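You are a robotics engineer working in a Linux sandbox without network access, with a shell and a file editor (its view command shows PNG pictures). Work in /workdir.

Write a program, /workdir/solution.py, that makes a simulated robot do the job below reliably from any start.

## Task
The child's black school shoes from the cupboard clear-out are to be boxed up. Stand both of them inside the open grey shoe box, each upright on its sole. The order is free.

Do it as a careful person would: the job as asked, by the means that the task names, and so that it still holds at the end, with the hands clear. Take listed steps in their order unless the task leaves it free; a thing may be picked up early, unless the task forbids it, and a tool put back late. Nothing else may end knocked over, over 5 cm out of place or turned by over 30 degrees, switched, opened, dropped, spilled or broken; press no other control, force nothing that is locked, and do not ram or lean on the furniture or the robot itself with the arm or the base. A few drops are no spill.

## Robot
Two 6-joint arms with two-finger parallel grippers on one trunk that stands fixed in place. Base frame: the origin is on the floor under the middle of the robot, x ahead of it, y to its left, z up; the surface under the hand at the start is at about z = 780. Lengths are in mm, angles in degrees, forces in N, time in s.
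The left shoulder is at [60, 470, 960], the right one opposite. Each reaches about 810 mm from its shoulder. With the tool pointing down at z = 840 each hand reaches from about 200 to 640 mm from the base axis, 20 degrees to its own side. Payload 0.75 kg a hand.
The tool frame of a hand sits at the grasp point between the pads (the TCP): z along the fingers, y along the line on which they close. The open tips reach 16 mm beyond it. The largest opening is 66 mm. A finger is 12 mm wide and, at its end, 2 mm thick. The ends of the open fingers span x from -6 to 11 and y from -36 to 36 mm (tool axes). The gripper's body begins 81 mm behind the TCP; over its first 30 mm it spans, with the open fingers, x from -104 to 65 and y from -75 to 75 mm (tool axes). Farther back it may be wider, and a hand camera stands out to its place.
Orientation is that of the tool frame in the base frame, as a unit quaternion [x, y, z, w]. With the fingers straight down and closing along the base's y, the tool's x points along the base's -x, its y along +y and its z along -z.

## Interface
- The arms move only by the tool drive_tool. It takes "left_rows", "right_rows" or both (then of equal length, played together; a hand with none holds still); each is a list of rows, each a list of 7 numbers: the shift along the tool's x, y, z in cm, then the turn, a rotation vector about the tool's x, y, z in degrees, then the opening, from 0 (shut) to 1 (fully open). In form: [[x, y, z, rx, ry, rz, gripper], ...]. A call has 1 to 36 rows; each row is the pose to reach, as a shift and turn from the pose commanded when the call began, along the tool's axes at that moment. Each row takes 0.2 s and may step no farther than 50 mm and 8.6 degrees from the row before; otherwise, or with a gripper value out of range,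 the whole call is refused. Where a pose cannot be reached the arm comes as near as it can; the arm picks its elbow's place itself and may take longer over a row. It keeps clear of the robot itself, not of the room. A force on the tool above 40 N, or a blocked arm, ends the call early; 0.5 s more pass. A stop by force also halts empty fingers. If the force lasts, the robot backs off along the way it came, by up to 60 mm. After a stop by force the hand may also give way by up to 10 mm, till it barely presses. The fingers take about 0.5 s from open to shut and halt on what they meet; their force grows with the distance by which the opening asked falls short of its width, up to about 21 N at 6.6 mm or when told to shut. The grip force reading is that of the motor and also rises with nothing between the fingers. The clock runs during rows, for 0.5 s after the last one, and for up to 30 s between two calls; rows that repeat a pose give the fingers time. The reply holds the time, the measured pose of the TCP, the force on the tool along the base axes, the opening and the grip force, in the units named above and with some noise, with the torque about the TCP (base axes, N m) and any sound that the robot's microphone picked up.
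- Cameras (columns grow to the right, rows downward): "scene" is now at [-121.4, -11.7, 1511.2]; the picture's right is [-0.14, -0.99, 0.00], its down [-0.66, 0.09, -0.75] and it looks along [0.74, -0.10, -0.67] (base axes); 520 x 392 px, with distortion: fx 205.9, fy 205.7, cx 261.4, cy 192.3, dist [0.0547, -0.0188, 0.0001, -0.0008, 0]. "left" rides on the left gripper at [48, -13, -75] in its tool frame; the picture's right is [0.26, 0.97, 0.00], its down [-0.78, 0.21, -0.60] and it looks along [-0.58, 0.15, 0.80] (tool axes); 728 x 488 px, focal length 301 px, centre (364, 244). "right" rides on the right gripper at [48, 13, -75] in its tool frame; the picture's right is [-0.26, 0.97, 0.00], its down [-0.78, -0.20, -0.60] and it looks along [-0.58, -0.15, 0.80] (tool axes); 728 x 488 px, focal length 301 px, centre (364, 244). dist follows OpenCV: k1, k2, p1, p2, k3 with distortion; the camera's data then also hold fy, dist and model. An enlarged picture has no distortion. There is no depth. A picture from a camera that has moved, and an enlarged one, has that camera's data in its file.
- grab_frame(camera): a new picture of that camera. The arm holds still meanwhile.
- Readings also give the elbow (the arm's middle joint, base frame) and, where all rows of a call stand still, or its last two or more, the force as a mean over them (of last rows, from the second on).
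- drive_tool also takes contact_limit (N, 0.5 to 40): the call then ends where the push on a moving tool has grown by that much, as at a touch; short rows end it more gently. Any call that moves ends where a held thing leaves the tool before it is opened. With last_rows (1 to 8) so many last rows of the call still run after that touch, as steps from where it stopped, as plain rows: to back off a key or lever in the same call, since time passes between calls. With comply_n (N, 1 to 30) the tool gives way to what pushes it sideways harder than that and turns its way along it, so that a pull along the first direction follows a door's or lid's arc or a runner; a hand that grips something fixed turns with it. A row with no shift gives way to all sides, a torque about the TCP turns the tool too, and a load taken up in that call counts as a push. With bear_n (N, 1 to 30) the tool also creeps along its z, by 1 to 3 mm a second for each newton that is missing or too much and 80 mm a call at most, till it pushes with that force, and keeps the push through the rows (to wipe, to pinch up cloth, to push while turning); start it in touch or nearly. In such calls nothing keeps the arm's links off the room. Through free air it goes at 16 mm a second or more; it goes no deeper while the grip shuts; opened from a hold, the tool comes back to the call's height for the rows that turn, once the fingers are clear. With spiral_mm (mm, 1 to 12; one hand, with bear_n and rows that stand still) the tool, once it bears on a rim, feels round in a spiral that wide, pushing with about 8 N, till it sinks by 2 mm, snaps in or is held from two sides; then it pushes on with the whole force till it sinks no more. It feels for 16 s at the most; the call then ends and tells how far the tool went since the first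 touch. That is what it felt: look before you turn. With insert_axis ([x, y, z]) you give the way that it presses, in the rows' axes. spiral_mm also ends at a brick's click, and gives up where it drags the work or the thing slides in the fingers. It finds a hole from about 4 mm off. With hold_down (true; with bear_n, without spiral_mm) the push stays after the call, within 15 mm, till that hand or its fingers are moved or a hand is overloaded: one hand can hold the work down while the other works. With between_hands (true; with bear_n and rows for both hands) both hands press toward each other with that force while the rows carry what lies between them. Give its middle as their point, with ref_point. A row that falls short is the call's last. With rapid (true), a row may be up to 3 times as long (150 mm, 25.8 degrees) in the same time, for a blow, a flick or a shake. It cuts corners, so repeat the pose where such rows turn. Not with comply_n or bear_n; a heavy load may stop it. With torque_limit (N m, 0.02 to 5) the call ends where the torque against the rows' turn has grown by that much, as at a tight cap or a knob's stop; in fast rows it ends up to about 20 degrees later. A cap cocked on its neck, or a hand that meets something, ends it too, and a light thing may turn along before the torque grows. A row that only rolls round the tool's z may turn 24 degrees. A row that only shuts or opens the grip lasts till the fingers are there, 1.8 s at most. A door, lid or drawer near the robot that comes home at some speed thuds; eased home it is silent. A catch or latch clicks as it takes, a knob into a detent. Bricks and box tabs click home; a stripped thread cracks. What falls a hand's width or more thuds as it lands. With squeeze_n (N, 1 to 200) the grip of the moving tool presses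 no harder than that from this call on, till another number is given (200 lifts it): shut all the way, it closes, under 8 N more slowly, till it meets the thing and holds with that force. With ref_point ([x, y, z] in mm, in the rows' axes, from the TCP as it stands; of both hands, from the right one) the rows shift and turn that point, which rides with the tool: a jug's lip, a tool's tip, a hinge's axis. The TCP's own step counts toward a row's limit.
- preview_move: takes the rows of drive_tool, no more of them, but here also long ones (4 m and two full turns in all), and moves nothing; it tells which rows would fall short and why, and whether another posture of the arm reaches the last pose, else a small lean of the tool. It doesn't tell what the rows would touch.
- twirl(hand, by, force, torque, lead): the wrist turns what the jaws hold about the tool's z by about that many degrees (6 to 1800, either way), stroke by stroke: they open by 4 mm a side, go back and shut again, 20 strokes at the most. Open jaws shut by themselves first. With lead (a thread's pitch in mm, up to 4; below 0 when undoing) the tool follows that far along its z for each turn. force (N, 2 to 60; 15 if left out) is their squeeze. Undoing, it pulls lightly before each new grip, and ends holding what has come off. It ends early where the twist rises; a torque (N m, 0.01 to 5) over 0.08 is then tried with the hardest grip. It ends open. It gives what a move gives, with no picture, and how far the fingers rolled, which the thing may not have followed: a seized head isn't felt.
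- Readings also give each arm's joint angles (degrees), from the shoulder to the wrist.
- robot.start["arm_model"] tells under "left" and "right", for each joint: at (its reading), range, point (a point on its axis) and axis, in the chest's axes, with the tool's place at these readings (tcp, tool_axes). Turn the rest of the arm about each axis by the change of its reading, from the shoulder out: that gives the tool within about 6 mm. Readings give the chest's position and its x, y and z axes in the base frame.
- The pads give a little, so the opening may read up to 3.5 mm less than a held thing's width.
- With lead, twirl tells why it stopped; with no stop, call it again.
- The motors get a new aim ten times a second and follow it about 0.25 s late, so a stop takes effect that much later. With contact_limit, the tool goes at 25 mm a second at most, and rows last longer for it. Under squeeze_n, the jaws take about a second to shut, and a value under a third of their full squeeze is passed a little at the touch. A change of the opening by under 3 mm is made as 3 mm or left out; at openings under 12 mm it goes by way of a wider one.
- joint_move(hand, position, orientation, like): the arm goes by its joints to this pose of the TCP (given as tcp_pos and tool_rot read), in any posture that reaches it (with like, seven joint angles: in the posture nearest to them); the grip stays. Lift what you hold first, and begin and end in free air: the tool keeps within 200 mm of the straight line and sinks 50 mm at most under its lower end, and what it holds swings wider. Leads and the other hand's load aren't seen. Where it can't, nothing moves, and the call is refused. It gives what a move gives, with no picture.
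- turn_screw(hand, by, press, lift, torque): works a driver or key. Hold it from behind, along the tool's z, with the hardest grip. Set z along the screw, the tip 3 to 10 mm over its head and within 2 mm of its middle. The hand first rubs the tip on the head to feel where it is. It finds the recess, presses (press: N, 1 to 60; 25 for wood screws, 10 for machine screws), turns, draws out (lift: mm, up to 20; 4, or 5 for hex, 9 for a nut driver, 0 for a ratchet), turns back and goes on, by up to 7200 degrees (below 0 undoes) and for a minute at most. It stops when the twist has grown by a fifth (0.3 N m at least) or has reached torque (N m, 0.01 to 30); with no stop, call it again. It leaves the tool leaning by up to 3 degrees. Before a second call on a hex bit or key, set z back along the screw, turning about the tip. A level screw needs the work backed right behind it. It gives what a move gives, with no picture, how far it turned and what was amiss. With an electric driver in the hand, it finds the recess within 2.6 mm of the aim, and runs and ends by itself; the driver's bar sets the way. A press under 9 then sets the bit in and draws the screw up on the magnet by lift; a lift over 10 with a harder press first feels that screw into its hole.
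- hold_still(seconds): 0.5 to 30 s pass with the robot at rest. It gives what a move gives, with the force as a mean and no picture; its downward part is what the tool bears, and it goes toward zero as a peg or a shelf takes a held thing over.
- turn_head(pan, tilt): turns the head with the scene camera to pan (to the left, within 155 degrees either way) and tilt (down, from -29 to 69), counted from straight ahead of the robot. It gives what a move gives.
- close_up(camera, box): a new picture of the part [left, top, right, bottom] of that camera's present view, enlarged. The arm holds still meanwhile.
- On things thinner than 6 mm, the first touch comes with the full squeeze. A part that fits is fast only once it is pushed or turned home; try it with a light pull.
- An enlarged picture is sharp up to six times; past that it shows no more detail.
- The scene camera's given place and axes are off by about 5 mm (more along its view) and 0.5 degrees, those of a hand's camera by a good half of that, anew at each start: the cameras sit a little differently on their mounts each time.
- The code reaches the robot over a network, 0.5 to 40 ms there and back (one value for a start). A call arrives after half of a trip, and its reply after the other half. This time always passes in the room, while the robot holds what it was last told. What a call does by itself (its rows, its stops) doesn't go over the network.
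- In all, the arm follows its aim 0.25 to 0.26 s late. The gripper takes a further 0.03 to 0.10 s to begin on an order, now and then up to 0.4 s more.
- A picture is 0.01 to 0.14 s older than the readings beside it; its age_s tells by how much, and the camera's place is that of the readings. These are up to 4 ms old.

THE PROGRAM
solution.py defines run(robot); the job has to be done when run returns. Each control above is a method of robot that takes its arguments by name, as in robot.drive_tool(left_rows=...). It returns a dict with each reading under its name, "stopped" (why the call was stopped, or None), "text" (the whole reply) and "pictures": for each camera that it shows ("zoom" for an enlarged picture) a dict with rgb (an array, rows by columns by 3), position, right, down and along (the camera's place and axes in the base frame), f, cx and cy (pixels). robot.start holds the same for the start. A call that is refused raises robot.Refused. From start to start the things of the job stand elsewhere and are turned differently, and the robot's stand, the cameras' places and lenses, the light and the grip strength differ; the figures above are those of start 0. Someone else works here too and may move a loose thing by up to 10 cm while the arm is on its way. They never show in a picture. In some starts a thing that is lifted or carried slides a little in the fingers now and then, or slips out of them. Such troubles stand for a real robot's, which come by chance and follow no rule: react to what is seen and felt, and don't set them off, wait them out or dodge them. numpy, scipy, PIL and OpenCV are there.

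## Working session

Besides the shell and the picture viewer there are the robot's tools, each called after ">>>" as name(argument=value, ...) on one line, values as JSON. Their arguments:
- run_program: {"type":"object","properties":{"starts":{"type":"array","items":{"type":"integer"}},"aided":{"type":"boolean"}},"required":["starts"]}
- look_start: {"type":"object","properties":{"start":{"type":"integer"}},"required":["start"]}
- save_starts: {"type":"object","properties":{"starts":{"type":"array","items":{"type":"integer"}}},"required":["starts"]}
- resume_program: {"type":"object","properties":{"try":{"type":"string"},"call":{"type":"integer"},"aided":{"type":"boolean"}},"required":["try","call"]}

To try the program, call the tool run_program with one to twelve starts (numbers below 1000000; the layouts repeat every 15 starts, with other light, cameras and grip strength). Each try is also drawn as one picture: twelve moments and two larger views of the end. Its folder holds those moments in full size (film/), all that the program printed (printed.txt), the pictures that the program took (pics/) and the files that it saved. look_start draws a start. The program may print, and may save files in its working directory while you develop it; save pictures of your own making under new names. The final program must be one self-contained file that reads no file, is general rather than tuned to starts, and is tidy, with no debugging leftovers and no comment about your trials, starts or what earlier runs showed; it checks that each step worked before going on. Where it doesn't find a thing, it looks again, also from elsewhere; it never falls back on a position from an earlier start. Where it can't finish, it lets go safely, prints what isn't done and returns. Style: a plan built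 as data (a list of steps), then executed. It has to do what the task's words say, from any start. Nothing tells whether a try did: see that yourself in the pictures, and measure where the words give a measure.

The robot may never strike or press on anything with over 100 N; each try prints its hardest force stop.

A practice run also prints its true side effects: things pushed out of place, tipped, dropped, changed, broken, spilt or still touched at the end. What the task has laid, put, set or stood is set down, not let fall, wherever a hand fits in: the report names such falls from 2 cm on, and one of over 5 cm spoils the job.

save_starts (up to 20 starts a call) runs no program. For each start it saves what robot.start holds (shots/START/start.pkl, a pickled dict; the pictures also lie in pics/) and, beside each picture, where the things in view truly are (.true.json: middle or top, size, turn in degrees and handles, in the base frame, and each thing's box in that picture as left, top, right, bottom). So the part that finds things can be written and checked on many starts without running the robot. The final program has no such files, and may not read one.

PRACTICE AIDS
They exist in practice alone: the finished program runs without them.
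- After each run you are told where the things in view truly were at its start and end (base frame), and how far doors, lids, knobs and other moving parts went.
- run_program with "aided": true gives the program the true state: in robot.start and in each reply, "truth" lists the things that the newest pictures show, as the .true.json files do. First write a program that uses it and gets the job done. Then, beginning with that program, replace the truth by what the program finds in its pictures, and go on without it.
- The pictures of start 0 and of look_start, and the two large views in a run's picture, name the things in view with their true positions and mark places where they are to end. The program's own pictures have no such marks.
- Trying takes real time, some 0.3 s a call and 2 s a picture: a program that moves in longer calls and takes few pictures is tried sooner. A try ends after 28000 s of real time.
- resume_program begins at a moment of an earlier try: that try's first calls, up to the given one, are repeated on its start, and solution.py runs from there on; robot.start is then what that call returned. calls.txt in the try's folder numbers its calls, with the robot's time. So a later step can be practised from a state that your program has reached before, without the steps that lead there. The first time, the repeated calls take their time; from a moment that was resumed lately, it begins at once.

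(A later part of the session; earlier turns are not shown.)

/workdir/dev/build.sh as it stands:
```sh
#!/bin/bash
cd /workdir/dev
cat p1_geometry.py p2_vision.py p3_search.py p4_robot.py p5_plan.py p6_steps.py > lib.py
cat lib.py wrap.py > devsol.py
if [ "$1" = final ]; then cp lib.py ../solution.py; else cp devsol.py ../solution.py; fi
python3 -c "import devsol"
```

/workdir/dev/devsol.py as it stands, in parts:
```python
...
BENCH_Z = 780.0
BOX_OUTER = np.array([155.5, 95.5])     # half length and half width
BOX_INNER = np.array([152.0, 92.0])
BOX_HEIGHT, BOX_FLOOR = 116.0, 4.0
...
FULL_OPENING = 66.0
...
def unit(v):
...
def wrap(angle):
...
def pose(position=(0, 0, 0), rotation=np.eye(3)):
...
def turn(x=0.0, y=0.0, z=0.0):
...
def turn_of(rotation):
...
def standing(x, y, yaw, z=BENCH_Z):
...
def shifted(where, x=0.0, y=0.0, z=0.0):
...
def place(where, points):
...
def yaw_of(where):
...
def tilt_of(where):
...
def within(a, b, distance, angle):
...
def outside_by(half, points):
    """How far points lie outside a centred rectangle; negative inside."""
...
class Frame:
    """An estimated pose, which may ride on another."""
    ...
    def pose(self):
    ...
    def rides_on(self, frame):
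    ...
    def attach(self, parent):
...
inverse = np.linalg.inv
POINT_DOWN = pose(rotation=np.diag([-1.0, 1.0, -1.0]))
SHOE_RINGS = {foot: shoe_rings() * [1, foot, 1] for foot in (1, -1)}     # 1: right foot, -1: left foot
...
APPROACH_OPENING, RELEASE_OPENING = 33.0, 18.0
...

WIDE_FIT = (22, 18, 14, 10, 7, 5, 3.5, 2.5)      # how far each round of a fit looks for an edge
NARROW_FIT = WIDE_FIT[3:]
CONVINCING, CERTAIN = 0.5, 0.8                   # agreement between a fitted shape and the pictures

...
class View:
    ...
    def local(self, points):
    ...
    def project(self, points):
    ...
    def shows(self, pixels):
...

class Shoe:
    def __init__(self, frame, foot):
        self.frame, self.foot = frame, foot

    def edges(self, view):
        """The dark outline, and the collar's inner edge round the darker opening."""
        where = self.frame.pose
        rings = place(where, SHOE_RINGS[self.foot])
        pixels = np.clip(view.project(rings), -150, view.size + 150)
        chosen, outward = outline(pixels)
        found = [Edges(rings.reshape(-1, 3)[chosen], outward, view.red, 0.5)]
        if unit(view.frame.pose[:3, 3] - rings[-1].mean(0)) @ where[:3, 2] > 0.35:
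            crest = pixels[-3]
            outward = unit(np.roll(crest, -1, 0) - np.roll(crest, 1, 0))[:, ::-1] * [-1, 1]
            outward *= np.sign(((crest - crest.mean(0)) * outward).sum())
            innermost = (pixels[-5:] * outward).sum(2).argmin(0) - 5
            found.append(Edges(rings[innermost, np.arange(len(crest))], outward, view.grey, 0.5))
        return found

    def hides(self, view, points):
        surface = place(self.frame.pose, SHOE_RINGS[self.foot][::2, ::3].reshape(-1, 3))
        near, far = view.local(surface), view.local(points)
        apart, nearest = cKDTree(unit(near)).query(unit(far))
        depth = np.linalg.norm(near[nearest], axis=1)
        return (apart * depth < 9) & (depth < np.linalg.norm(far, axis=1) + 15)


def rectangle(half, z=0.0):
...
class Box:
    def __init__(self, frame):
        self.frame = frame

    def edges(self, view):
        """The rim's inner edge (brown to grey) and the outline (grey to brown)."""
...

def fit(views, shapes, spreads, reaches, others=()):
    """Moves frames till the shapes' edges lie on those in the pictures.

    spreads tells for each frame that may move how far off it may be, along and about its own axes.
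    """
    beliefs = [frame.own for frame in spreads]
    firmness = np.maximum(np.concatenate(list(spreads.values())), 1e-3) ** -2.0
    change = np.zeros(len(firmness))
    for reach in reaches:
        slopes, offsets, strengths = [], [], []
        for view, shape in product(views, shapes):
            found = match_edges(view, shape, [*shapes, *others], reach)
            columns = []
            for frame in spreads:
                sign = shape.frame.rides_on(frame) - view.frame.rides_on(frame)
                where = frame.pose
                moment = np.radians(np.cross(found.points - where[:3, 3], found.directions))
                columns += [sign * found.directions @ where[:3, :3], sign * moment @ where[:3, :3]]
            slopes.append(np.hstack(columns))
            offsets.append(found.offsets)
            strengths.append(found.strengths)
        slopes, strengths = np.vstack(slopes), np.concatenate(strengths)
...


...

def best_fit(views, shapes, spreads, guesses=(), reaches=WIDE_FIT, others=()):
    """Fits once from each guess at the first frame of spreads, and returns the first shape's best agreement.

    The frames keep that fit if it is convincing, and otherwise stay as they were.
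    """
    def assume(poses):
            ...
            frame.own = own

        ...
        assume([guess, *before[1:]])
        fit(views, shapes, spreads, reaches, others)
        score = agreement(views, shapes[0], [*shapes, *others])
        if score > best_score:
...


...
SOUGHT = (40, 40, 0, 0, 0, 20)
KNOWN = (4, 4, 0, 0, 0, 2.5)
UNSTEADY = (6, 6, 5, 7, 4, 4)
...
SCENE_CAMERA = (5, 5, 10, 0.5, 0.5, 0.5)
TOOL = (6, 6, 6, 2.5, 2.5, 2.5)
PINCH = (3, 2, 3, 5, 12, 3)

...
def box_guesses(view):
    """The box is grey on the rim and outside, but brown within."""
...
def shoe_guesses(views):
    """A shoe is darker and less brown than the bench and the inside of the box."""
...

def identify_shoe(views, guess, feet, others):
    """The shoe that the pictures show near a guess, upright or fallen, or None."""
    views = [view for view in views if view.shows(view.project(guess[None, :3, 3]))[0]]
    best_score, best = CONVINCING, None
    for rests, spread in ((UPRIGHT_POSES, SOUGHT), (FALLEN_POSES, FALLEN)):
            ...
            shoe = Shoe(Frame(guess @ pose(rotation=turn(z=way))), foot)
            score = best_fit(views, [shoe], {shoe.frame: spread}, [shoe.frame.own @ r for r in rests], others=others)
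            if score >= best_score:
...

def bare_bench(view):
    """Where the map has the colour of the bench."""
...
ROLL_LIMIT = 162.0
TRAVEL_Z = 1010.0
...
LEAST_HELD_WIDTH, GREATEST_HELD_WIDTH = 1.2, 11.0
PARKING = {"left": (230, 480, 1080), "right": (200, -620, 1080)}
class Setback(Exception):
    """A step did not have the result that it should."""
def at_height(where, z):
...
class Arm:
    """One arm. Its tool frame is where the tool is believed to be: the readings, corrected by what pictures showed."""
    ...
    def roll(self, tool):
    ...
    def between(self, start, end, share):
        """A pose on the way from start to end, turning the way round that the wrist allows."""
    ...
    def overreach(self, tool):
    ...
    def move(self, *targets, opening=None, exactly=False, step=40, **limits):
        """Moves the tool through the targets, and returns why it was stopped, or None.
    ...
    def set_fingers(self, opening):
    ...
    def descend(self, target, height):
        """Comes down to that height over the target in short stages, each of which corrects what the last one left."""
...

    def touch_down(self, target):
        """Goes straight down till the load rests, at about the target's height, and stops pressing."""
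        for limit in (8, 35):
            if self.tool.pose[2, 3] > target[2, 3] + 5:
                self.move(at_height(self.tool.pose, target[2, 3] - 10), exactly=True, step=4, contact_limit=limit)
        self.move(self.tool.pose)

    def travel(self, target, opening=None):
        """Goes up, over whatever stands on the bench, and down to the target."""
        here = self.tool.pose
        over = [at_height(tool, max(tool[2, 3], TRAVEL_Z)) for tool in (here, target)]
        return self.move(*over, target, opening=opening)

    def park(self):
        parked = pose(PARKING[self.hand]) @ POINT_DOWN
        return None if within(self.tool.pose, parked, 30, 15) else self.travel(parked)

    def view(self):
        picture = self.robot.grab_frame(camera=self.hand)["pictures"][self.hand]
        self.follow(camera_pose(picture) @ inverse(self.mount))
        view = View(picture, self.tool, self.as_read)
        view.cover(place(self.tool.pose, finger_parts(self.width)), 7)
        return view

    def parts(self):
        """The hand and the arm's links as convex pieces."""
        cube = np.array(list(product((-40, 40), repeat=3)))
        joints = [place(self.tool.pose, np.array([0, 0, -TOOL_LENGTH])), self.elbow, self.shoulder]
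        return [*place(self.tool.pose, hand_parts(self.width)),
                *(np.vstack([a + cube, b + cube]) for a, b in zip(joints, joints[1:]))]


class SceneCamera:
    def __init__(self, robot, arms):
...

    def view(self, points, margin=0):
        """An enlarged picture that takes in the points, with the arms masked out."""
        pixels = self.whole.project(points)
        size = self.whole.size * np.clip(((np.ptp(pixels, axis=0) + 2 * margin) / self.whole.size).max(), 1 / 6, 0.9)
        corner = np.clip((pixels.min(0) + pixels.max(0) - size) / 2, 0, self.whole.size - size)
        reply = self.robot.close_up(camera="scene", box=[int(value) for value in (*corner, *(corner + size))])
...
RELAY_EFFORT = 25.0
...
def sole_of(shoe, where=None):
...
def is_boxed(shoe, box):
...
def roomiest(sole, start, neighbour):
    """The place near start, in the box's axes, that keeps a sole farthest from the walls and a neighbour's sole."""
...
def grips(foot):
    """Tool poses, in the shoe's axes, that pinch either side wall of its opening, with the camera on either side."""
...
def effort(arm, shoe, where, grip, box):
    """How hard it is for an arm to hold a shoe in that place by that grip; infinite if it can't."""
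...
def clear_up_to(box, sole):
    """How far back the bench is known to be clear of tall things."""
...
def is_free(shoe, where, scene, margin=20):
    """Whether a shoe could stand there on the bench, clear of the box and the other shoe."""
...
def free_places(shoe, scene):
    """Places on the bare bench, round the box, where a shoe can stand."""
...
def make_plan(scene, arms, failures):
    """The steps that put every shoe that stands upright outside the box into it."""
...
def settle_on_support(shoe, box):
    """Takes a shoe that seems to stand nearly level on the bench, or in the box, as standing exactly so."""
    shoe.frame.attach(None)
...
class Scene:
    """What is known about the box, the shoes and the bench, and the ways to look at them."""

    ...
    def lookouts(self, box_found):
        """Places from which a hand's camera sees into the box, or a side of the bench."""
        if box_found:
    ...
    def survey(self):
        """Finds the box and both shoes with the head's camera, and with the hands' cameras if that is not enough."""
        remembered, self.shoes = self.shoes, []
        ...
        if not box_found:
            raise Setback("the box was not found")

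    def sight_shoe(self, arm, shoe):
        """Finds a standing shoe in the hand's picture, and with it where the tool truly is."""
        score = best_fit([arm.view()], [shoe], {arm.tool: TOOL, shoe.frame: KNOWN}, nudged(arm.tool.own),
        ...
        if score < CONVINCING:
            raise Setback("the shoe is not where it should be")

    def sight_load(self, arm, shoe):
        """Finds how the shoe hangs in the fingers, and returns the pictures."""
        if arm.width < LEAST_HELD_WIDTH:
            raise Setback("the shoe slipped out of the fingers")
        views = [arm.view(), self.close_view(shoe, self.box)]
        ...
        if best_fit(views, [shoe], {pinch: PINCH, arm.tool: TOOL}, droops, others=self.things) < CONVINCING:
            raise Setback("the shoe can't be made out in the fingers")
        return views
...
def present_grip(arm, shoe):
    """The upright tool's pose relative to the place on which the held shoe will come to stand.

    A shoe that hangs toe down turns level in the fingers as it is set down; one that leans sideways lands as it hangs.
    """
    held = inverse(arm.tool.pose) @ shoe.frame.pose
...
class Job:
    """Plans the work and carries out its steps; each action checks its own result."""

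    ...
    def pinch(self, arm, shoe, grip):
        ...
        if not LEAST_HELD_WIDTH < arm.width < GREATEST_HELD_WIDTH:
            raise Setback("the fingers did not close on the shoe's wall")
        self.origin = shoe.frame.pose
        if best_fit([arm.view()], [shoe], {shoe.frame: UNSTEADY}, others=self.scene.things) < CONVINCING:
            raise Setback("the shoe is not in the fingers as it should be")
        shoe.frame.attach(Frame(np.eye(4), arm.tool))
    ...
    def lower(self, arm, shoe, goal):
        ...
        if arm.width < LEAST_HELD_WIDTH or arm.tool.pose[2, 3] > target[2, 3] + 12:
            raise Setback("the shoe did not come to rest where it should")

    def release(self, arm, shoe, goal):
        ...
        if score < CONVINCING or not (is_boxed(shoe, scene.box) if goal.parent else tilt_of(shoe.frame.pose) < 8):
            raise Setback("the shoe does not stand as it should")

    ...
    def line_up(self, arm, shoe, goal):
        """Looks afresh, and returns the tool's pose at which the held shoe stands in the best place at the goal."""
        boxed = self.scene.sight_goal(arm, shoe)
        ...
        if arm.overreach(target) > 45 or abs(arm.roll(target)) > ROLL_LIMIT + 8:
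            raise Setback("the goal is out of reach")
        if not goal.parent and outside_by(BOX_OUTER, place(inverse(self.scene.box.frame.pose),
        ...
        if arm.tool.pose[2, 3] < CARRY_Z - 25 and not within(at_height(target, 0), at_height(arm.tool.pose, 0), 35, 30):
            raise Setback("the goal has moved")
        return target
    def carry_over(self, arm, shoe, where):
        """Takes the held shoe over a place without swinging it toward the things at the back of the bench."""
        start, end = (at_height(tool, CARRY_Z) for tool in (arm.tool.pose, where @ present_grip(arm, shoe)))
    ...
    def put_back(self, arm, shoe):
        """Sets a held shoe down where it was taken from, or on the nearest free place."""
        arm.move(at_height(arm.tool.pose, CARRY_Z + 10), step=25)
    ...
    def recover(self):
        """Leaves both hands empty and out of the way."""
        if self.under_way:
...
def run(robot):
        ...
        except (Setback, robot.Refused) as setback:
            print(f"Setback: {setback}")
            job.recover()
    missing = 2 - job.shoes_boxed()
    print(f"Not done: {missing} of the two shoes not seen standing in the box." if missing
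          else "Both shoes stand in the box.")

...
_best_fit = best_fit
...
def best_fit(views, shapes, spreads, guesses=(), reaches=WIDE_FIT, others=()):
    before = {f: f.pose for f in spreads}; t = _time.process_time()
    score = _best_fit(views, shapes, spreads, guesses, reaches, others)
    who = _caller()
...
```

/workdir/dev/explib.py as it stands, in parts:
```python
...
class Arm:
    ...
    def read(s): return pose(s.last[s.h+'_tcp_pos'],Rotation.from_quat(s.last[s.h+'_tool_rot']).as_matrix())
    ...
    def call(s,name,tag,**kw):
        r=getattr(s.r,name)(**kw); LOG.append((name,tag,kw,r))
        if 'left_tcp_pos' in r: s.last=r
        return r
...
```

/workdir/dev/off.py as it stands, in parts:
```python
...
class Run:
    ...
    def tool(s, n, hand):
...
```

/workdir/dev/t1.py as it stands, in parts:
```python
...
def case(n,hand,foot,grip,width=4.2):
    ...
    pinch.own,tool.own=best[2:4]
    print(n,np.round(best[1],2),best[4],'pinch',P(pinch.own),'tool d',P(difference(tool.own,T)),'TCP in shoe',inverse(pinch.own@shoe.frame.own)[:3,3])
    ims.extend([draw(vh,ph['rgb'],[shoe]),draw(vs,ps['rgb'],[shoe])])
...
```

```bash
cd /workdir/dev; mkdir -p old1; cp p*.py wrap.py old1/; python3 - <<'EOF'
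def sub(path, old, new):
    s=open(path).read(); assert s.count(old)==1,(path,old,s.count(old)); open(path,'w').write(s.replace(old,new))
# vision
sub('p2_vision.py','''class Shoe:
    def __init__(self, frame, foot):
        self.frame, self.foot = frame, foot
''','''class Shoe:
    def __init__(self, frame, foot):
        self.frame, self.foot = frame, foot
        self.hull = SHOE_RINGS[foot][::2, ::3].reshape(-1, 3)
''')
sub('p2_vision.py','surface = place(self.frame.pose, SHOE_RINGS[self.foot][::2, ::3].reshape(-1, 3))\n        near, far = view.local(surface), view.local(points)','near, far = view.local(place(self.frame.pose, self.hull)), view.local(points)')
sub('p2_vision.py','outward, view.red, 0.5)','outward, view.red, SHOE_STEP)')
sub('p2_vision.py','CONVINCING, CERTAIN =','SHOE_STEP = 0.35\nCONVINCING, CERTAIN =')
sub('p2_vision.py','''    def __init__(self, frame):
        self.frame = frame
''','''    def __init__(self, frame):
        self.frame = frame
        self.hull = np.vstack([rectangle(BOX_OUTER, z) for z in (0, BOX_HEIGHT)])
''')
sub('p2_vision.py','35)\n\n\n\ndef best_fit','35)\n\n\ndef best_fit')
sub('p3_search.py','PINCH = (3, 2, 3, 5, 12, 3)','PINCH = (4, 2, 6, 5, 12, 4)')
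sub('p3_search.py','''    views = [view for view in views if view.shows(view.project(guess[None, :3, 3]))[0]]
''','')
sub('p3_search.py','def identify_shoe(views, guess, feet, others):\n    """The shoe that the pictures show near','def identify_shoe(view, guess, feet, others):\n    """The shoe that the picture shows near')
sub('p3_search.py','score = best_fit(views, [shoe], {shoe.frame: spread}','score = best_fit([view], [shoe], {shoe.frame: spread}')
# arm
sub('p4_robot.py','''    def touch_down(self, target):
        """Goes straight down till the load rests, at about the target's height, and stops pressing."""
        for limit in (8, 35):
            if self.tool.pose[2, 3] > target[2, 3] + 5:
                self.move(at_height(self.tool.pose, target[2, 3] - 10), exactly=True, step=4, contact_limit=limit)
        self.move(self.tool.pose)

    def travel(self, target, opening=None):
        """Goes up, over whatever stands on the bench, and down to the target."""
        here = self.tool.pose
        over = [at_height(tool, max(tool[2, 3], TRAVEL_Z)) for tool in (here, target)]
        return self.move(*over, target, opening=opening)

    def park(self):
        parked = pose(PARKING[self.hand]) @ POINT_DOWN
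        return None if within(self.tool.pose, parked, 30, 15) else self.travel(parked)
''','''    def touch_down(self, target):
        """Goes down till the load rests, at about the target, and stops pressing."""
        for limit in (8, 35):
            if self.tool.pose[2, 3] > target[2, 3] + 5:
                self.move(shifted(target, z=-10), exactly=True, step=4, contact_limit=limit)
        self.move(self.tool.pose)

    def insist(self, *targets, **options):
        """Moves through free air, where only the joints' friction can feign a force: a stop is tried once more."""
        stopped = self.move(*targets, **options)
        if stopped and "left the tool" not in stopped and self.tool.pose[2, 3] > TRAVEL_Z - 30:
            stopped = self.move(targets[-1], **options)
        if stopped:
            raise Setback(stopped)

    def rise(self, z):
        """Goes straight up to at least about that height."""
        for _ in range(4):
            if self.tool.pose[2, 3] > z - 22:
                return
            self.move(at_height(self.tool.pose, z + 8), step=25)
        raise Setback("the way up was not free")

    def travel(self, target, opening=None):
        """Goes up, over whatever stands on the bench, and down to the target."""
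        self.rise(TRAVEL_Z)
        self.insist(at_height(target, max(target[2, 3], TRAVEL_Z)), target, opening=opening)

    def park(self):
        parked = pose(PARKING[self.hand]) @ POINT_DOWN
        if not within(self.tool.pose, parked, 30, 15):
            self.travel(parked)
''')
sub('p4_robot.py','''    def view(self, points, margin=0):
        """An enlarged picture that takes in the points, with the arms masked out."""
        pixels = self.whole.project(points)
        size = self.whole.size * np.clip(((np.ptp(pixels, axis=0) + 2 * margin) / self.whole.size).max(), 1 / 6, 0.9)
''','''    def view(self, points):
        """An enlarged picture that takes in the points, with the arms masked out."""
        pixels = self.whole.project(points)
        size = self.whole.size * np.clip(((np.ptp(pixels, axis=0) + 18) / self.whole.size).max(), 1 / 6, 0.9)
''')
EOF
cat > p6_steps.py <<'EOF'


# ---------------------------------------------------------------- looking

# Parts of the bench for the head's enlarged pictures: middle and half size.
AREAS = [((390, -40), (200, 350)), ((390, 270), (200, 250)), ((390, -420), (200, 250))]
LOOKOUTS = {"left": (330, 250, 1100), "right": (330, -350, 1100)}
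# Ways in which a held shoe may have slid: down along the fingers, and toe down about them.
SLIDES = [(8, 0), (8, 12), (16, 0), (16, 18), (18, 30), (18, 42), (18, 55), (26, 10), (28, 30), (28, 45)]


def nudged(tool):
    return [tool @ pose(rotation=turn(x, y)) for x, y in ((0, 0), (4, 0), (-4, 0), (0, 4), (0, -4))]


def extent(*things):
    return np.vstack([place(thing.frame.pose, thing.hull) for thing in things])


def settle_on_support(shoe, box):
    """Takes a shoe that seems to stand nearly level on the bench, or in the box, as standing exactly so."""
    shoe.frame.attach(None)
    where = shoe.frame.pose
    inside = outside_by(BOX_INNER, place(inverse(box.frame.pose), where[:3, 3])) < 0
    support = BENCH_Z + BOX_FLOOR * inside
    if tilt_of(where) < 5 and abs(where[2, 3] - support) < 10:
        shoe.frame.own = standing(*where[:2, 3], yaw_of(where), support)
    shoe.frame.attach(box.frame if inside else None)


class Scene:
    """What is known about the box, the shoes and the bench, and the ways to look at them."""

    def __init__(self, robot, arms):
        self.arms, self.camera = arms, SceneCamera(robot, arms)
        self.box, self.shoes = Box(Frame(np.eye(4))), []
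        self.bench = bare_bench(self.camera.whole)

    @property
    def things(self):
        return [self.box, *self.shoes]

    def overview(self, area):
        middle, half = area
        return self.camera.view(rectangle(half, BENCH_Z + 40) + (*middle, 0))

    def find_box(self, overview, look, viewer):
        """Tries the likely places in the overview, each with a closer look; viewer tells how far off the camera is."""
        known = self.box.frame.own
        for guess in box_guesses(overview):
            guess = guess @ pose(rotation=turn(z=180 * (guess[0, :2] @ known[0, :2] < 0)))
            view = look(place(guess, self.box.hull))
            if best_fit([view], [self.box], {self.box.frame: SOUGHT, **viewer}, [guess], self.shoes) >= CONVINCING:
                return True
        return False

    def find_shoes(self, overviews, look, remembered):
        """Adds the missing shoes that can be seen, first where they were and then at the likely places."""
        def is_new(where):
            return not any(within(shoe.frame.pose, where, 45, 180) for shoe in self.shoes)

        def missing():
            return [foot for foot in SHOE_RINGS if all(shoe.foot != foot for shoe in self.shoes)]

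        for shoe in remembered:
            if shoe.foot in missing() and best_fit([look(extent(shoe))], [shoe], {shoe.frame: UNSTEADY},
                                                   others=[self.box, *remembered]) >= CONVINCING + 0.1:
                self.shoes.append(shoe)
        for guess in shoe_guesses(overviews) if missing() else ():
            if missing() and is_new(guess):
                shoe = identify_shoe(look(place(guess, rectangle((115, 55), 35))), guess, missing(), self.things)
                if shoe and is_new(shoe.frame.pose):
                    self.shoes.append(shoe)
        for shoe in self.shoes:
            settle_on_support(shoe, self.box)

    def lookouts(self, box_found):
        """Places from which a hand's camera sees into the box, or a side of the bench."""
        if box_found:
            over = [self.box.frame.pose @ standing(0, 0, way, 270) @ POINT_DOWN @ pose((40, 0, 0)) for way in (90, -90)]
            yield min(((arm, tool) for arm, tool in product(self.arms, over) if abs(arm.roll(tool)) < ROLL_LIMIT),
                      key=lambda option: option[0].overreach(option[1]))
        for arm in self.arms:
            yield arm, pose(LOOKOUTS[arm.hand]) @ POINT_DOWN

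    def survey(self):
        """Finds the box and both shoes with the head's camera, and with the hands' cameras if that is not enough."""
        remembered, self.shoes = self.shoes, []
        overviews = [self.overview(area) for area in AREAS]
        box_found = self.find_box(overviews[0], self.camera.view, {self.camera.frame: SCENE_CAMERA})
        self.find_shoes(overviews, self.camera.view, remembered)
        for arm, lookout in self.lookouts(box_found):
            if box_found and len(self.shoes) == 2:
                return
            arm.travel(lookout, opening=FULL_OPENING)
            view = arm.view()
            if box_found:
                best_fit([view], [self.box], {arm.tool: TOOL}, nudged(arm.tool.own), self.shoes)
            box_found = box_found or self.find_box(view, lambda _: view, {arm.tool: TOOL})
            self.find_shoes([view], lambda _: view, remembered)
            arm.park()
        if not box_found:
            raise Setback("the box was not found")

    def sight_shoe(self, arm, shoe):
        """Finds a standing shoe in the hand's picture, and with it where the tool truly is."""
        spreads = {arm.tool: TOOL, shoe.frame: KNOWN}
        if best_fit([arm.view()], [shoe], spreads, nudged(arm.tool.own), self.things) < CONVINCING:
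            raise Setback("the shoe is not where it should be")

    def sight_box(self, *beside):
        """Finds the box anew, and returns a picture of it and of the things beside it."""
        view = self.camera.view(extent(self.box, *beside))
        if best_fit([view], [self.box], {self.box.frame: SOUGHT}, others=self.shoes) >= CONVINCING:
            return view
        if self.find_box(self.overview(AREAS[0]), self.camera.view, {}):
            return self.camera.view(extent(self.box, *beside))
        raise Setback("the box can't be seen")

    def sight_load(self, arm, shoe):
        """Finds how the shoe hangs in the fingers, and returns the pictures."""
        views = [arm.view(), self.sight_box(shoe)]
        if arm.width < LEAST_HELD_WIDTH:
            raise Setback("the shoe slipped out of the fingers")
        pinch = shoe.frame.parent
        toe_down = np.sign(shoe.frame.own[1, 1])
        guesses = [pinch.own] + [pose((0, 0, slide), turn(y=toe_down * angle)) for slide, angle in SLIDES]
        if best_fit(views, [shoe], {pinch: PINCH, arm.tool: TOOL}, guesses, self.things) < CONVINCING - 0.15:
            raise Setback("the shoe can't be made out in the fingers")
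        return views

    def sight_goal(self, arm, shoe):
        """Fits the held shoe, the box and what is in it to the same pictures, so that their errors cancel."""
        views = self.sight_load(arm, shoe)
        boxed = [other for other in self.shoes if other.frame.parent is self.box.frame]
        spreads = {arm.tool: TOOL, shoe.frame.parent: PINCH, **{thing.frame: KNOWN for thing in [self.box, *boxed]}}
        best_fit(views, [self.box, shoe, *boxed], spreads, nudged(arm.tool.own), self.things)
        return boxed


# ---------------------------------------------------------------- doing

CARRY_Z = 1030.0
ROUNDS = 8


def present_grip(arm, shoe):
    """The upright tool's pose relative to the place on which the held shoe will come to stand.

    A shoe that hangs toe down turns level on the fingertips as it is set down; one that leans sideways lands as it is.
    """
    held = inverse(arm.tool.pose) @ shoe.frame.pose
    droop = wrap(2 * np.degrees(np.arctan2(held[2, 0], held[0, 0]))) / 2
    held = POINT_DOWN @ pose((0, 0, 10), turn(y=droop)) @ pose((0, 0, -10)) @ held
    return inverse(standing(*held[:2, 3], yaw_of(held), sole_of(shoe, held)[:, 2].min())) @ POINT_DOWN


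def overhang(arm, shoe, target):
    """How far the held shoe hangs below where it will stand if the tool is at the target, and toward which side."""
    sole = place(target @ inverse(arm.tool.pose), sole_of(shoe))
    lowest = sole[sole[:, 2].argmin()] - target[:3, 3]
    return -lowest[2] - present_grip(arm, shoe)[2, 3], unit(lowest[:2])


def come_down(arm, shoe, target, height):
    """Lowers the load to that height, on an arc about a drooping toe, so that this does not scrape along."""
    depth, side = overhang(arm, shoe, target)
    arm.descend(shifted(target, *(side * max(min(height, depth) - 8, 0) * 0.6)), height)


class Job:
    """Plans the work and carries out its steps; each action checks its own result."""

    def __init__(self, robot):
        self.arms = [Arm(robot, hand) for hand in PARKING]
        for arm in self.arms:
            arm.park()
        self.scene = Scene(robot, self.arms)
        self.failures = []          # the first steps of the transfers that went wrong
        self.under_way = None       # the first step of the present transfer
        self.origin = None          # where the held shoe stood

    def plan(self):
        self.scene.survey()
        return make_plan(self.scene, self.arms, self.failures)

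    def execute(self, plan):
        for step in plan:
            if step.action == "reach":
                self.under_way = step
            getattr(self, step.action)(step.arm, step.shoe, step.target)

    def reach(self, arm, shoe, grip):
        arm.travel(shifted(shoe.frame.pose @ grip, z=120), opening=APPROACH_OPENING)
        self.scene.sight_shoe(arm, shoe)
        arm.descend(shoe.frame.pose @ grip, 92 - GRIP_HEIGHT)
        self.scene.sight_shoe(arm, shoe)

    def pinch(self, arm, shoe, grip):
        arm.descend(shoe.frame.pose @ grip, 0)
        arm.set_fingers(0)
        if not LEAST_HELD_WIDTH < arm.width < GREATEST_HELD_WIDTH:
            raise Setback("the fingers did not close on the shoe's wall")
        self.origin = shoe.frame.pose
        if best_fit([arm.view()], [shoe], {shoe.frame: UNSTEADY}, others=self.scene.things) < CONVINCING:
            raise Setback("the shoe is not in the fingers as it should be")
        shoe.frame.attach(Frame(np.eye(4), arm.tool))

    def lift(self, arm, shoe, _):
        arm.rise(CARRY_Z)
        self.scene.sight_load(arm, shoe)

    def carry(self, arm, shoe, goal):
        self.carry_over(arm, shoe, goal.pose)

    def lower(self, arm, shoe, goal):
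        for above_floor in (BOX_HEIGHT + 20, BOX_HEIGHT - 10, 45) if goal.parent else (45,):
            target = self.line_up(arm, shoe, goal)
            come_down(arm, shoe, target, above_floor + max(overhang(arm, shoe, target)[0], 0))
        self.set_down(arm, shoe, self.line_up(arm, shoe, goal))

    def release(self, arm, shoe, goal):
        self.let_go(arm, shoe)
        arm.rise(arm.tool.pose[2, 3] + 115)
        scene = self.scene
        views = [arm.view(), scene.sight_box(shoe)]
        best_fit(views, [scene.box], {arm.tool: TOOL, scene.box.frame: KNOWN}, others=scene.things)
        guesses = [shoe.frame.own @ pose((x, 0, 0)) for x in (0, -20, 20)]
        score = best_fit(views, [shoe], {shoe.frame: UNSTEADY, arm.tool: TOOL}, guesses, scene.things)
        settle_on_support(shoe, scene.box)
        if score < CONVINCING or not (is_boxed(shoe, scene.box) if goal.parent else tilt_of(shoe.frame.pose) < 8):
            raise Setback("the shoe does not stand as it should")

    def park(self, arm, *_):
        arm.park()

    def line_up(self, arm, shoe, goal):
        """Looks afresh, and returns the tool's pose at which the held shoe stands in the best place at the goal."""
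        boxed = self.scene.sight_goal(arm, shoe)
        if goal.parent and boxed:
            goal.own, _ = roomiest(SHOE_RINGS[shoe.foot][0], goal.own, sole_of(boxed[0], boxed[0].frame.own))
        target = goal.pose @ present_grip(arm, shoe)
        if arm.overreach(target) > 45 or abs(arm.roll(target)) > ROLL_LIMIT + 8:
            raise Setback("the goal is out of reach")
        if not goal.parent and not is_free(shoe, goal.pose, self.scene, 8):
            raise Setback("the place on the bench is no longer free")
        if arm.tool.pose[2, 3] < CARRY_Z - 25 and not within(at_height(target, 0), at_height(arm.tool.pose, 0), 65, 30):
            raise Setback("the goal has moved")
        return target

    def carry_over(self, arm, shoe, where):
        """Takes the held shoe over a place without swinging it toward the things at the back of the bench."""
        start, end = (at_height(tool, CARRY_Z) for tool in (arm.tool.pose, where @ present_grip(arm, shoe)))
        sole = place(inverse(arm.tool.pose), sole_of(shoe))
        back = clear_up_to(self.scene.box, np.vstack([place(start, sole), place(end, sole)]))
        way = [arm.between(start, end, share) for share in np.linspace(0, 1, 5)]
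        arm.insist(*(shifted(tool, x=min(back - place(tool, sole)[:, 0].max(), 0)) for tool in way[1:]), exactly=True)

    def set_down(self, arm, shoe, target):
        depth = overhang(arm, shoe, target)[0]
        for height in (*np.arange(depth + 8, 30, -18), 20):
            come_down(arm, shoe, target, height)
        arm.touch_down(target)
        if arm.width < LEAST_HELD_WIDTH or arm.tool.pose[2, 3] > target[2, 3] + 14:
            raise Setback("the shoe did not come to rest where it should")

    def let_go(self, arm, shoe):
        where = arm.tool.pose @ inverse(present_grip(arm, shoe))
        shoe.frame = Frame(standing(*where[:2, 3], yaw_of(where)))
        settle_on_support(shoe, self.scene.box)
        arm.set_fingers(RELEASE_OPENING)

    def put_back(self, arm, shoe):
        """Sets a held shoe down where it was taken from, or on the nearest free place."""
        arm.rise(CARRY_Z)
        self.carry_over(arm, shoe, self.origin)
        with suppress(Setback):
            self.scene.sight_load(arm, shoe)
        where, grip = self.origin, present_grip(arm, shoe)
        if not is_free(shoe, where, self.scene, 5):
            where = min((spot for spot in free_places(shoe, self.scene)
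                         if effort(arm, shoe, spot, grip, self.scene.box) < RELAY_EFFORT),
                        key=lambda spot: np.linalg.norm((spot - self.origin)[:2] * (50, 50, 0, 1)), default=where)
            self.carry_over(arm, shoe, where)
        self.set_down(arm, shoe, where @ grip)

    def recover(self):
        """Leaves both hands empty and out of the way."""
        if self.under_way:
            self.failures.append(self.under_way)
        for arm in self.arms:
            for shoe in self.scene.shoes:
                if shoe.frame.rides_on(arm.tool):
                    if arm.width > LEAST_HELD_WIDTH:
                        with suppress(Setback):
                            self.put_back(arm, shoe)
                    self.let_go(arm, shoe)
            if arm.opening < RELEASE_OPENING:
                arm.set_fingers(RELEASE_OPENING)
            with suppress(Setback):
                arm.park()
        self.under_way = None

    def shoes_boxed(self):
        return sum(is_boxed(shoe, self.scene.box) for shoe in self.scene.shoes)


def run(robot):
    job = Job(robot)
    for _ in range(ROUNDS):
        try:
            plan = job.plan()
            if not plan:
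                break
            job.execute(plan)
        except (Setback, robot.Refused) as setback:
            print(f"Setback: {setback}")
            job.recover()
    missing = 2 - job.shoes_boxed()
    print(f"Not done: {missing} of the two shoes not seen standing in the box." if missing
          else "Both shoes stand in the box.")
EOF
python3 - <<'EOF'
def sub(path, old, new):
    s=open(path).read(); assert s.count(old)==1,(path,old,s.count(old)); open(path,'w').write(s.replace(old,new))
import os; os.chdir('/workdir/dev')
sub('p2_vision.py','guesses=(), reaches=WIDE_FIT, others=()):','guesses=(), others=()):')
sub('p2_vision.py','fit(views, shapes, spreads, reaches, others)\n        score','fit(views, shapes, spreads, others)\n        score')
sub('p2_vision.py','def fit(views, shapes, spreads, reaches, others=()):','def fit(views, shapes, spreads, others=()):')
sub('p2_vision.py','for reach in reaches:','for reach in REACHES:')
sub('p2_vision.py','WIDE_FIT = (22, 18, 14, 10, 7, 5, 3.5, 2.5) ','REACHES = (22, 18, 14, 10, 7, 5, 3.5, 2.5)  ')
sub('p2_vision.py','NARROW_FIT = WIDE_FIT[3:]\n','')
sub('wrap.py','guesses=(), reaches=WIDE_FIT, others=()):','guesses=(), others=()):')
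sub('wrap.py','_best_fit(views, shapes, spreads, guesses, reaches, others)','_best_fit(views, shapes, spreads, guesses, others)')
EOF
cat > exp_grip.py <<'EOF'

def _run(robot):
    global GRIP_X, GRIP_HEIGHT
    job = Job(robot); job.scene.survey()
    params = [(-45, 50), (-45, 38), (-25, 38), (-25, 50)]
    k = int(abs(robot.start['left_tcp_pos'][1])) % 4
    for n in range(8):
        GRIP_X, GRIP_HEIGHT = params[(n + k) % 4]
        try:
            job.scene.survey()
            shoes = sorted(job.scene.shoes, key=lambda s: s.foot); shoe = shoes[(n // 4 + n) % len(shoes)]
            arm = job.arms[0 if shoe.frame.pose[1, 3] > -50 else 1]
            g = grips(shoe.foot)
            grip = min(g[2:] if n % 3 else g[:2], key=lambda g: abs(arm.roll(shoe.frame.pose @ g)))
            job.reach(arm, shoe, grip); job.pinch(arm, shoe, grip)
            def rep(tag):
                held = inverse(arm.tool.pose) @ shoe.frame.pose
                print(n, (GRIP_X, GRIP_HEIGHT), 'y', grip[1, 3], tag, 'w', arm.width, 'TCP in shoe', inverse(held)[:3, 3], 'pinch', shoe.frame.parent.own[:3, 3], turn_of(shoe.frame.parent.own), 'tilt', round(tilt_of(POINT_DOWN @ held)))
            job.lift(arm, shoe, None); rep('lift')
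            here = arm.tool.pose
            arm.insist(shifted(here, y=150 if arm.hand == 'left' else -150) @ pose(rotation=turn(z=-40 * np.sign(-arm.roll(here)))), here)
            job.scene.sight_load(arm, shoe); rep('carry')
            job.put_back(arm, shoe); job.let_go(arm, shoe); arm.park()
        except Setback as e:
            print(n, (GRIP_X, GRIP_HEIGHT), 'SETBACK', e); job.recover()
EOF
./build.sh; cat devsol.py exp_grip.py > ../solution.py
```

```text
(no output)
```

>>> run_program(starts=[2,3,9,14], aided=true)

```text
start 2: the program ran to its end; ended at 316 s after 322 calls; force stops 0; side effects: school shoe l was dropped, not set down; school shoe was let fall 11 cm into its place; picture: runs/010_start2/film.png
truly, at the start (base frame, mm): school shoe middle [396.0, 269.0, 815.0], turned -115.0 degrees; shoe box top [388.0, -149.0, 784.0], turned -173.0 degrees; school shoe middle [341.0, -446.0, 815.0], turned -160.0 degrees; shoe box middle [388.0, -149.0, 838.0], turned -173.0 degrees; trainer middle [645.0, -396.0, 836.0], turned 179.0 degrees; trainer middle [645.0, -509.0, 836.0], turned -178.0 degrees; keep box middle [790.0, -165.0, 865.0], turned -90.0 degrees; smooth leather loafer middle [650.0, -641.0, 823.0], turned 179.0 degrees
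truly, at the end (base frame, mm): school shoe middle [386.0, 273.0, 815.0], turned -115.0 degrees; shoe box top [388.0, -149.0, 784.0], turned -173.0 degrees; school shoe middle [405.0, -359.0, 815.0], turned -168.0 degrees
0 (-25, 38) SETBACK the shoe slipped out of the fingers
1 (-25, 50) y -26.5 lift w 3.4 TCP in shoe [-24.5 -28.6  48.6] pinch [ 0.4 -0.2 -0.4] [-1.1 -0.5 -1. ] tilt 4
1 (-25, 50) y -26.5 carry w 3.4 TCP in shoe [-24.  -28.7  48.4] pinch [ 0.9 -0.1 -0.7] [-1.2 -1.  -1.3] tilt 4
2 (-45, 50) y 26.5 lift w 3.4 TCP in shoe [-45.1  26.9  49.6] pinch [ 0.7 -0.2  0.7] [-1.8 -3.2  1. ] tilt 4
2 (-45, 50) y 26.5 carry w 3.4 TCP in shoe [-45.5  27.1  49.9] pinch [ 1.  -0.1  1. ] [-2.3 -5.7  0.4] tilt 6
3 (-45, 38) y 23.5 lift w 3.1 TCP in shoe [-43.8  27.4  39.3] pinch [-1.5 -0.3  2.4] [1.2 5.  1.7] tilt 5
3 (-45, 38) y 23.5 carry w 3.1 TCP in shoe [-44.1  27.4  39.1] pinch [-1.8 -0.4  2.3] [0.9 4.6 2. ] tilt 5
4 (-25, 38) y -26.5 lift w 3.1 TCP in shoe [-23.2 -29.5  37. ] pinch [-0.   0.3 -0.4] [-0.9 -0.5 -1.9] tilt 4
4 (-25, 38) y -26.5 carry w 3.1 TCP in shoe [-23.2 -29.4  36.7] pinch [-0.1  0.2 -0.7] [-1.  -0.  -2.1] tilt 4
5 (-25, 50) y 26.5 lift w 3.6 TCP in shoe [-25.4  28.1  47. ] pinch [-0.5 -0.1  1.2] [-3.8  0.3  2.7] tilt 6
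5 (-25, 50) y 26.5 carry w 3.6 TCP in shoe [-25.7  28.   46.6] pinch [-0.1 -0.3  0.9] [-4.   0.5  3. ] tilt 6
6 (-45, 50) SETBACK the shoe slipped out of the fingers
7 (-45, 38) y 26.5 lift w 3.1 TCP in shoe [-43.9  27.9  36.5] pinch [ 0.  -0.2 -0.3] [ 0.4 -1.6  1.2] tilt 0
7 (-45, 38) y 26.5 carry w 3.1 TCP in shoe [-44.5  27.8  36.4] pinch [ 0.6 -0.2 -0.4] [ 0.5 -5.3  1.4] tilt 4

start 3: the program ran to its end; ended at 273 s after 289 calls; force stops 0; side effects: school shoe l was dropped, not set down; school shoe was let fall 6 cm into its place; picture: runs/010_start3/film.png
truly, at the start (base frame, mm): school shoe middle [534.0, 212.0, 815.0], turned 95.0 degrees; shoe box top [420.0, -52.0, 784.0], turned -7.0 degrees; school shoe middle [383.0, -509.0, 815.0], turned -75.0 degrees; shoe box middle [420.0, -52.0, 838.0], turned -7.0 degrees; trainer middle [695.0, -396.0, 836.0], turned 179.0 degrees; trainer middle [695.0, -509.0, 836.0], turned -178.0 degrees; keep box middle [840.0, -165.0, 865.0], turned -90.0 degrees; smooth leather loafer middle [700.0, -641.0, 823.0], turned 179.0 degrees
truly, at the end (base frame, mm): school shoe middle [535.0, 205.0, 815.0], turned 97.0 degrees; shoe box top [420.0, -52.0, 784.0], turned -7.0 degrees; school shoe middle [345.0, -455.0, 815.0], turned -85.0 degrees
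0 (-25, 38) SETBACK the shoe slipped out of the fingers
1 (-25, 50) SETBACK the way down was not free
2 (-45, 50) SETBACK the shoe is not in the fingers as it should be
3 (-45, 38) y 23.5 lift w 3.4 TCP in shoe [-46.9  27.   35.7] pinch [-0.3 -0.5 -0.1] [-0.6 -1.2  2.6] tilt 2
3 (-45, 38) y 23.5 carry w 3.4 TCP in shoe [-46.7  27.   36. ] pinch [-0.5 -0.5  0.2] [-0.4 -1.5  2.8] tilt 2
4 (-25, 38) SETBACK the way down was not free
5 (-25, 50) y 26.5 lift w 3.5 TCP in shoe [-26.2  31.9  52.7] pinch [-0.9  0.6  4.1] [1.6 5.8 2.4] tilt 7
5 (-25, 50) y 26.5 carry w 3.5 TCP in shoe [-26.2  32.2  52.6] pinch [-0.8  0.3  4. ] [1.5 5.6 3.1] tilt 7
6 (-45, 50) y 23.5 lift w 3.6 TCP in shoe [-46.8  27.   47.4] pinch [ 0.3 -0.3 -0.2] [-0.1 -0.7  1.4] tilt 2
6 (-45, 50) y 23.5 carry w 3.8 TCP in shoe [-48.2  26.9  46.8] pinch [ 1.9 -0.4 -0.6] [-0.1 -6.3  1.5] tilt 7
7 (-45, 38) y 26.5 lift w 3.4 TCP in shoe [-51.1  27.   51.8] pinch [-0.8  0.1 14.3] [ -5.1 -14.2  -0.8] tilt 14
7 (-45, 38) y 26.5 carry w 3.4 TCP in shoe [-52.2  26.8  52.2] pinch [-0.7 -0.  15. ] [ -4.8 -17.6  -0.5] tilt 17

start 9: the program ran to its end; ended at 279 s after 318 calls; force stops 0; side effects: school shoe l was dropped, not set down; school shoe was let fall 12 cm into its place; picture: runs/010_start9/film.png
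truly, at the start (base frame, mm): school shoe middle [345.0, 307.0, 815.0], turned -21.0 degrees; shoe box top [407.0, 14.0, 784.0], turned -105.0 degrees; school shoe middle [360.0, -391.0, 815.0], turned 151.0 degrees; shoe box middle [407.0, 14.0, 838.0], turned -105.0 degrees; trainer middle [645.0, -296.0, 836.0], turned 179.0 degrees
truly, at the end (base frame, mm): school shoe middle [318.0, 311.0, 815.0], turned -24.0 degrees; shoe box top [407.0, 14.0, 784.0], turned -105.0 degrees; school shoe middle [459.0, -487.0, 829.0], turned 135.0 degrees
0 (-25, 38) SETBACK the shoe slipped out of the fingers
1 (-25, 50) SETBACK the shoe slipped out of the fingers
2 (-45, 50) SETBACK the shoe slipped out of the fingers
3 (-45, 38) y 23.5 lift w 3.4 TCP in shoe [-44.   23.9  35.9] pinch [-0.  -0.3  0.4] [ 0.4 -0.   2. ] tilt 1
3 (-45, 38) y 23.5 carry w 3.4 TCP in shoe [-44.5  23.9  35.9] pinch [-0.6 -0.2  0.5] [0.7 3.  1.9] tilt 3
4 (-25, 38) y -26.5 lift w 3.4 TCP in shoe [-25.6 -32.8  35.9] pinch [-0.4 -0.6 -0.7] [-2.4  0.3 -4. ] tilt 4
4 (-25, 38) y -26.5 carry w 3.4 TCP in shoe [-25.7 -32.6  35.8] pinch [-0.5 -0.7 -0.7] [-2.6  0.3 -4.1] tilt 4
5 (-25, 50) y 26.5 lift w 3.4 TCP in shoe [-35.5  29.2  55.8] pinch [7.7 0.2 9.7] [  0.2 -12.    0.1] tilt 14
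5 (-25, 50) y 26.5 carry w 3.4 TCP in shoe [-36.1  28.9  60.1] pinch [ 7.6  0.6 13.8] [ -1.5 -10.6  -0.3] tilt 13
6 (-45, 50) y 23.5 lift w 3.7 TCP in shoe [-45.3  23.7  49.1] pinch [-0.5  0.3 -0.1] [1.8 2.5 1.8] tilt 4
6 (-45, 50) y 23.5 carry w 3.7 TCP in shoe [-46.2  23.6  49.1] pinch [-1.5  0.4  0.1] [1.8 7.  1.5] tilt 8
7 (-45, 38) y 26.5 lift w 3.1 TCP in shoe [-46.7  29.3  38.5] pinch [-0.2 -0.2 -0.2] [-0.  -2.5  0.3] tilt 0
7 (-45, 38) y 26.5 carry w 3.1 TCP in shoe [-47.5  29.8  40.8] pinch [0.5 0.4 2.1] [-1.6 -2.2 -0.2] tilt 2

start 14: the program ran to its end; ended at 249 s after 253 calls; force stops 0; side effects: school shoe r tipped; school shoe r was dropped, not set down; school shoe was let fall 17 cm into its place; picture: runs/010_start14/film.png
truly, at the start (base frame, mm): school shoe middle [386.0, 205.0, 815.0], turned -124.0 degrees; shoe box top [374.0, -62.0, 784.0], turned -16.0 degrees; school shoe middle [355.0, -424.0, 815.0], turned 64.0 degrees; shoe box middle [374.0, -62.0, 838.0], turned -16.0 degrees; trainer middle [645.0, -396.0, 836.0], turned 179.0 degrees; trainer middle [645.0, -509.0, 836.0], turned -178.0 degrees; keep box middle [790.0, -165.0, 865.0], turned -90.0 degrees
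truly, at the end (base frame, mm): school shoe middle [487.0, 191.0, 815.0], turned -117.0 degrees; shoe box top [374.0, -62.0, 784.0], turned -16.0 degrees; school shoe middle [338.0, -307.0, 815.0], turned 60.0 degrees
0 (-45, 38) SETBACK the shoe is not where it should be
1 (-25, 38) y -26.5 lift w 4.7 TCP in shoe [-27.4 -26.2  65.4] pinch [ 0.3 -1.3 29.3] [-7.   3.2  3.1] tilt 10
1 (-25, 38) SETBACK stopped in row 3 (left hand): the held thing left the tool; the commanded pose is now the measured one
2 (-25, 50) y 26.5 lift w 3.5 TCP in shoe [-23.2  31.6  50.1] pinch [ 0.5  1.3 -1.2] [2.7 0.1 3.9] tilt 6
2 (-25, 50) y 26.5 carry w 3.5 TCP in shoe [-23.4  31.3  49.9] pinch [ 0.2  1.6 -1.3] [3.1 0.3 4.2] tilt 6
3 (-45, 50) SETBACK the way down was not free
4 (-45, 38) SETBACK the way down was not free
5 (-25, 38) y 26.5 lift w 3.1 TCP in shoe [-23.4  32.4  37.5] pinch [-0.5  1.3 -0.2] [1.9 2.4 6.1] tilt 5
5 (-25, 38) y 26.5 carry w 3.1 TCP in shoe [-24.3  32.4  37.1] pinch [-1.5  1.3 -0.5] [1.7 6.2 6.5] tilt 7
6 (-25, 50) SETBACK the way down was not free
7 (-45, 50) y 26.5 lift w 3.1 TCP in shoe [-44.1  31.   49. ] pinch [-0.7 -0.4 -0.6] [ 0.1 -0.2  1.8] tilt 0
7 (-45, 50) y 26.5 carry w 3.1 TCP in shoe [-46.1  30.7  48.9] pinch [-2.8 -0.4 -0.4] [0.2 5.3 1.9] tilt 4
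```

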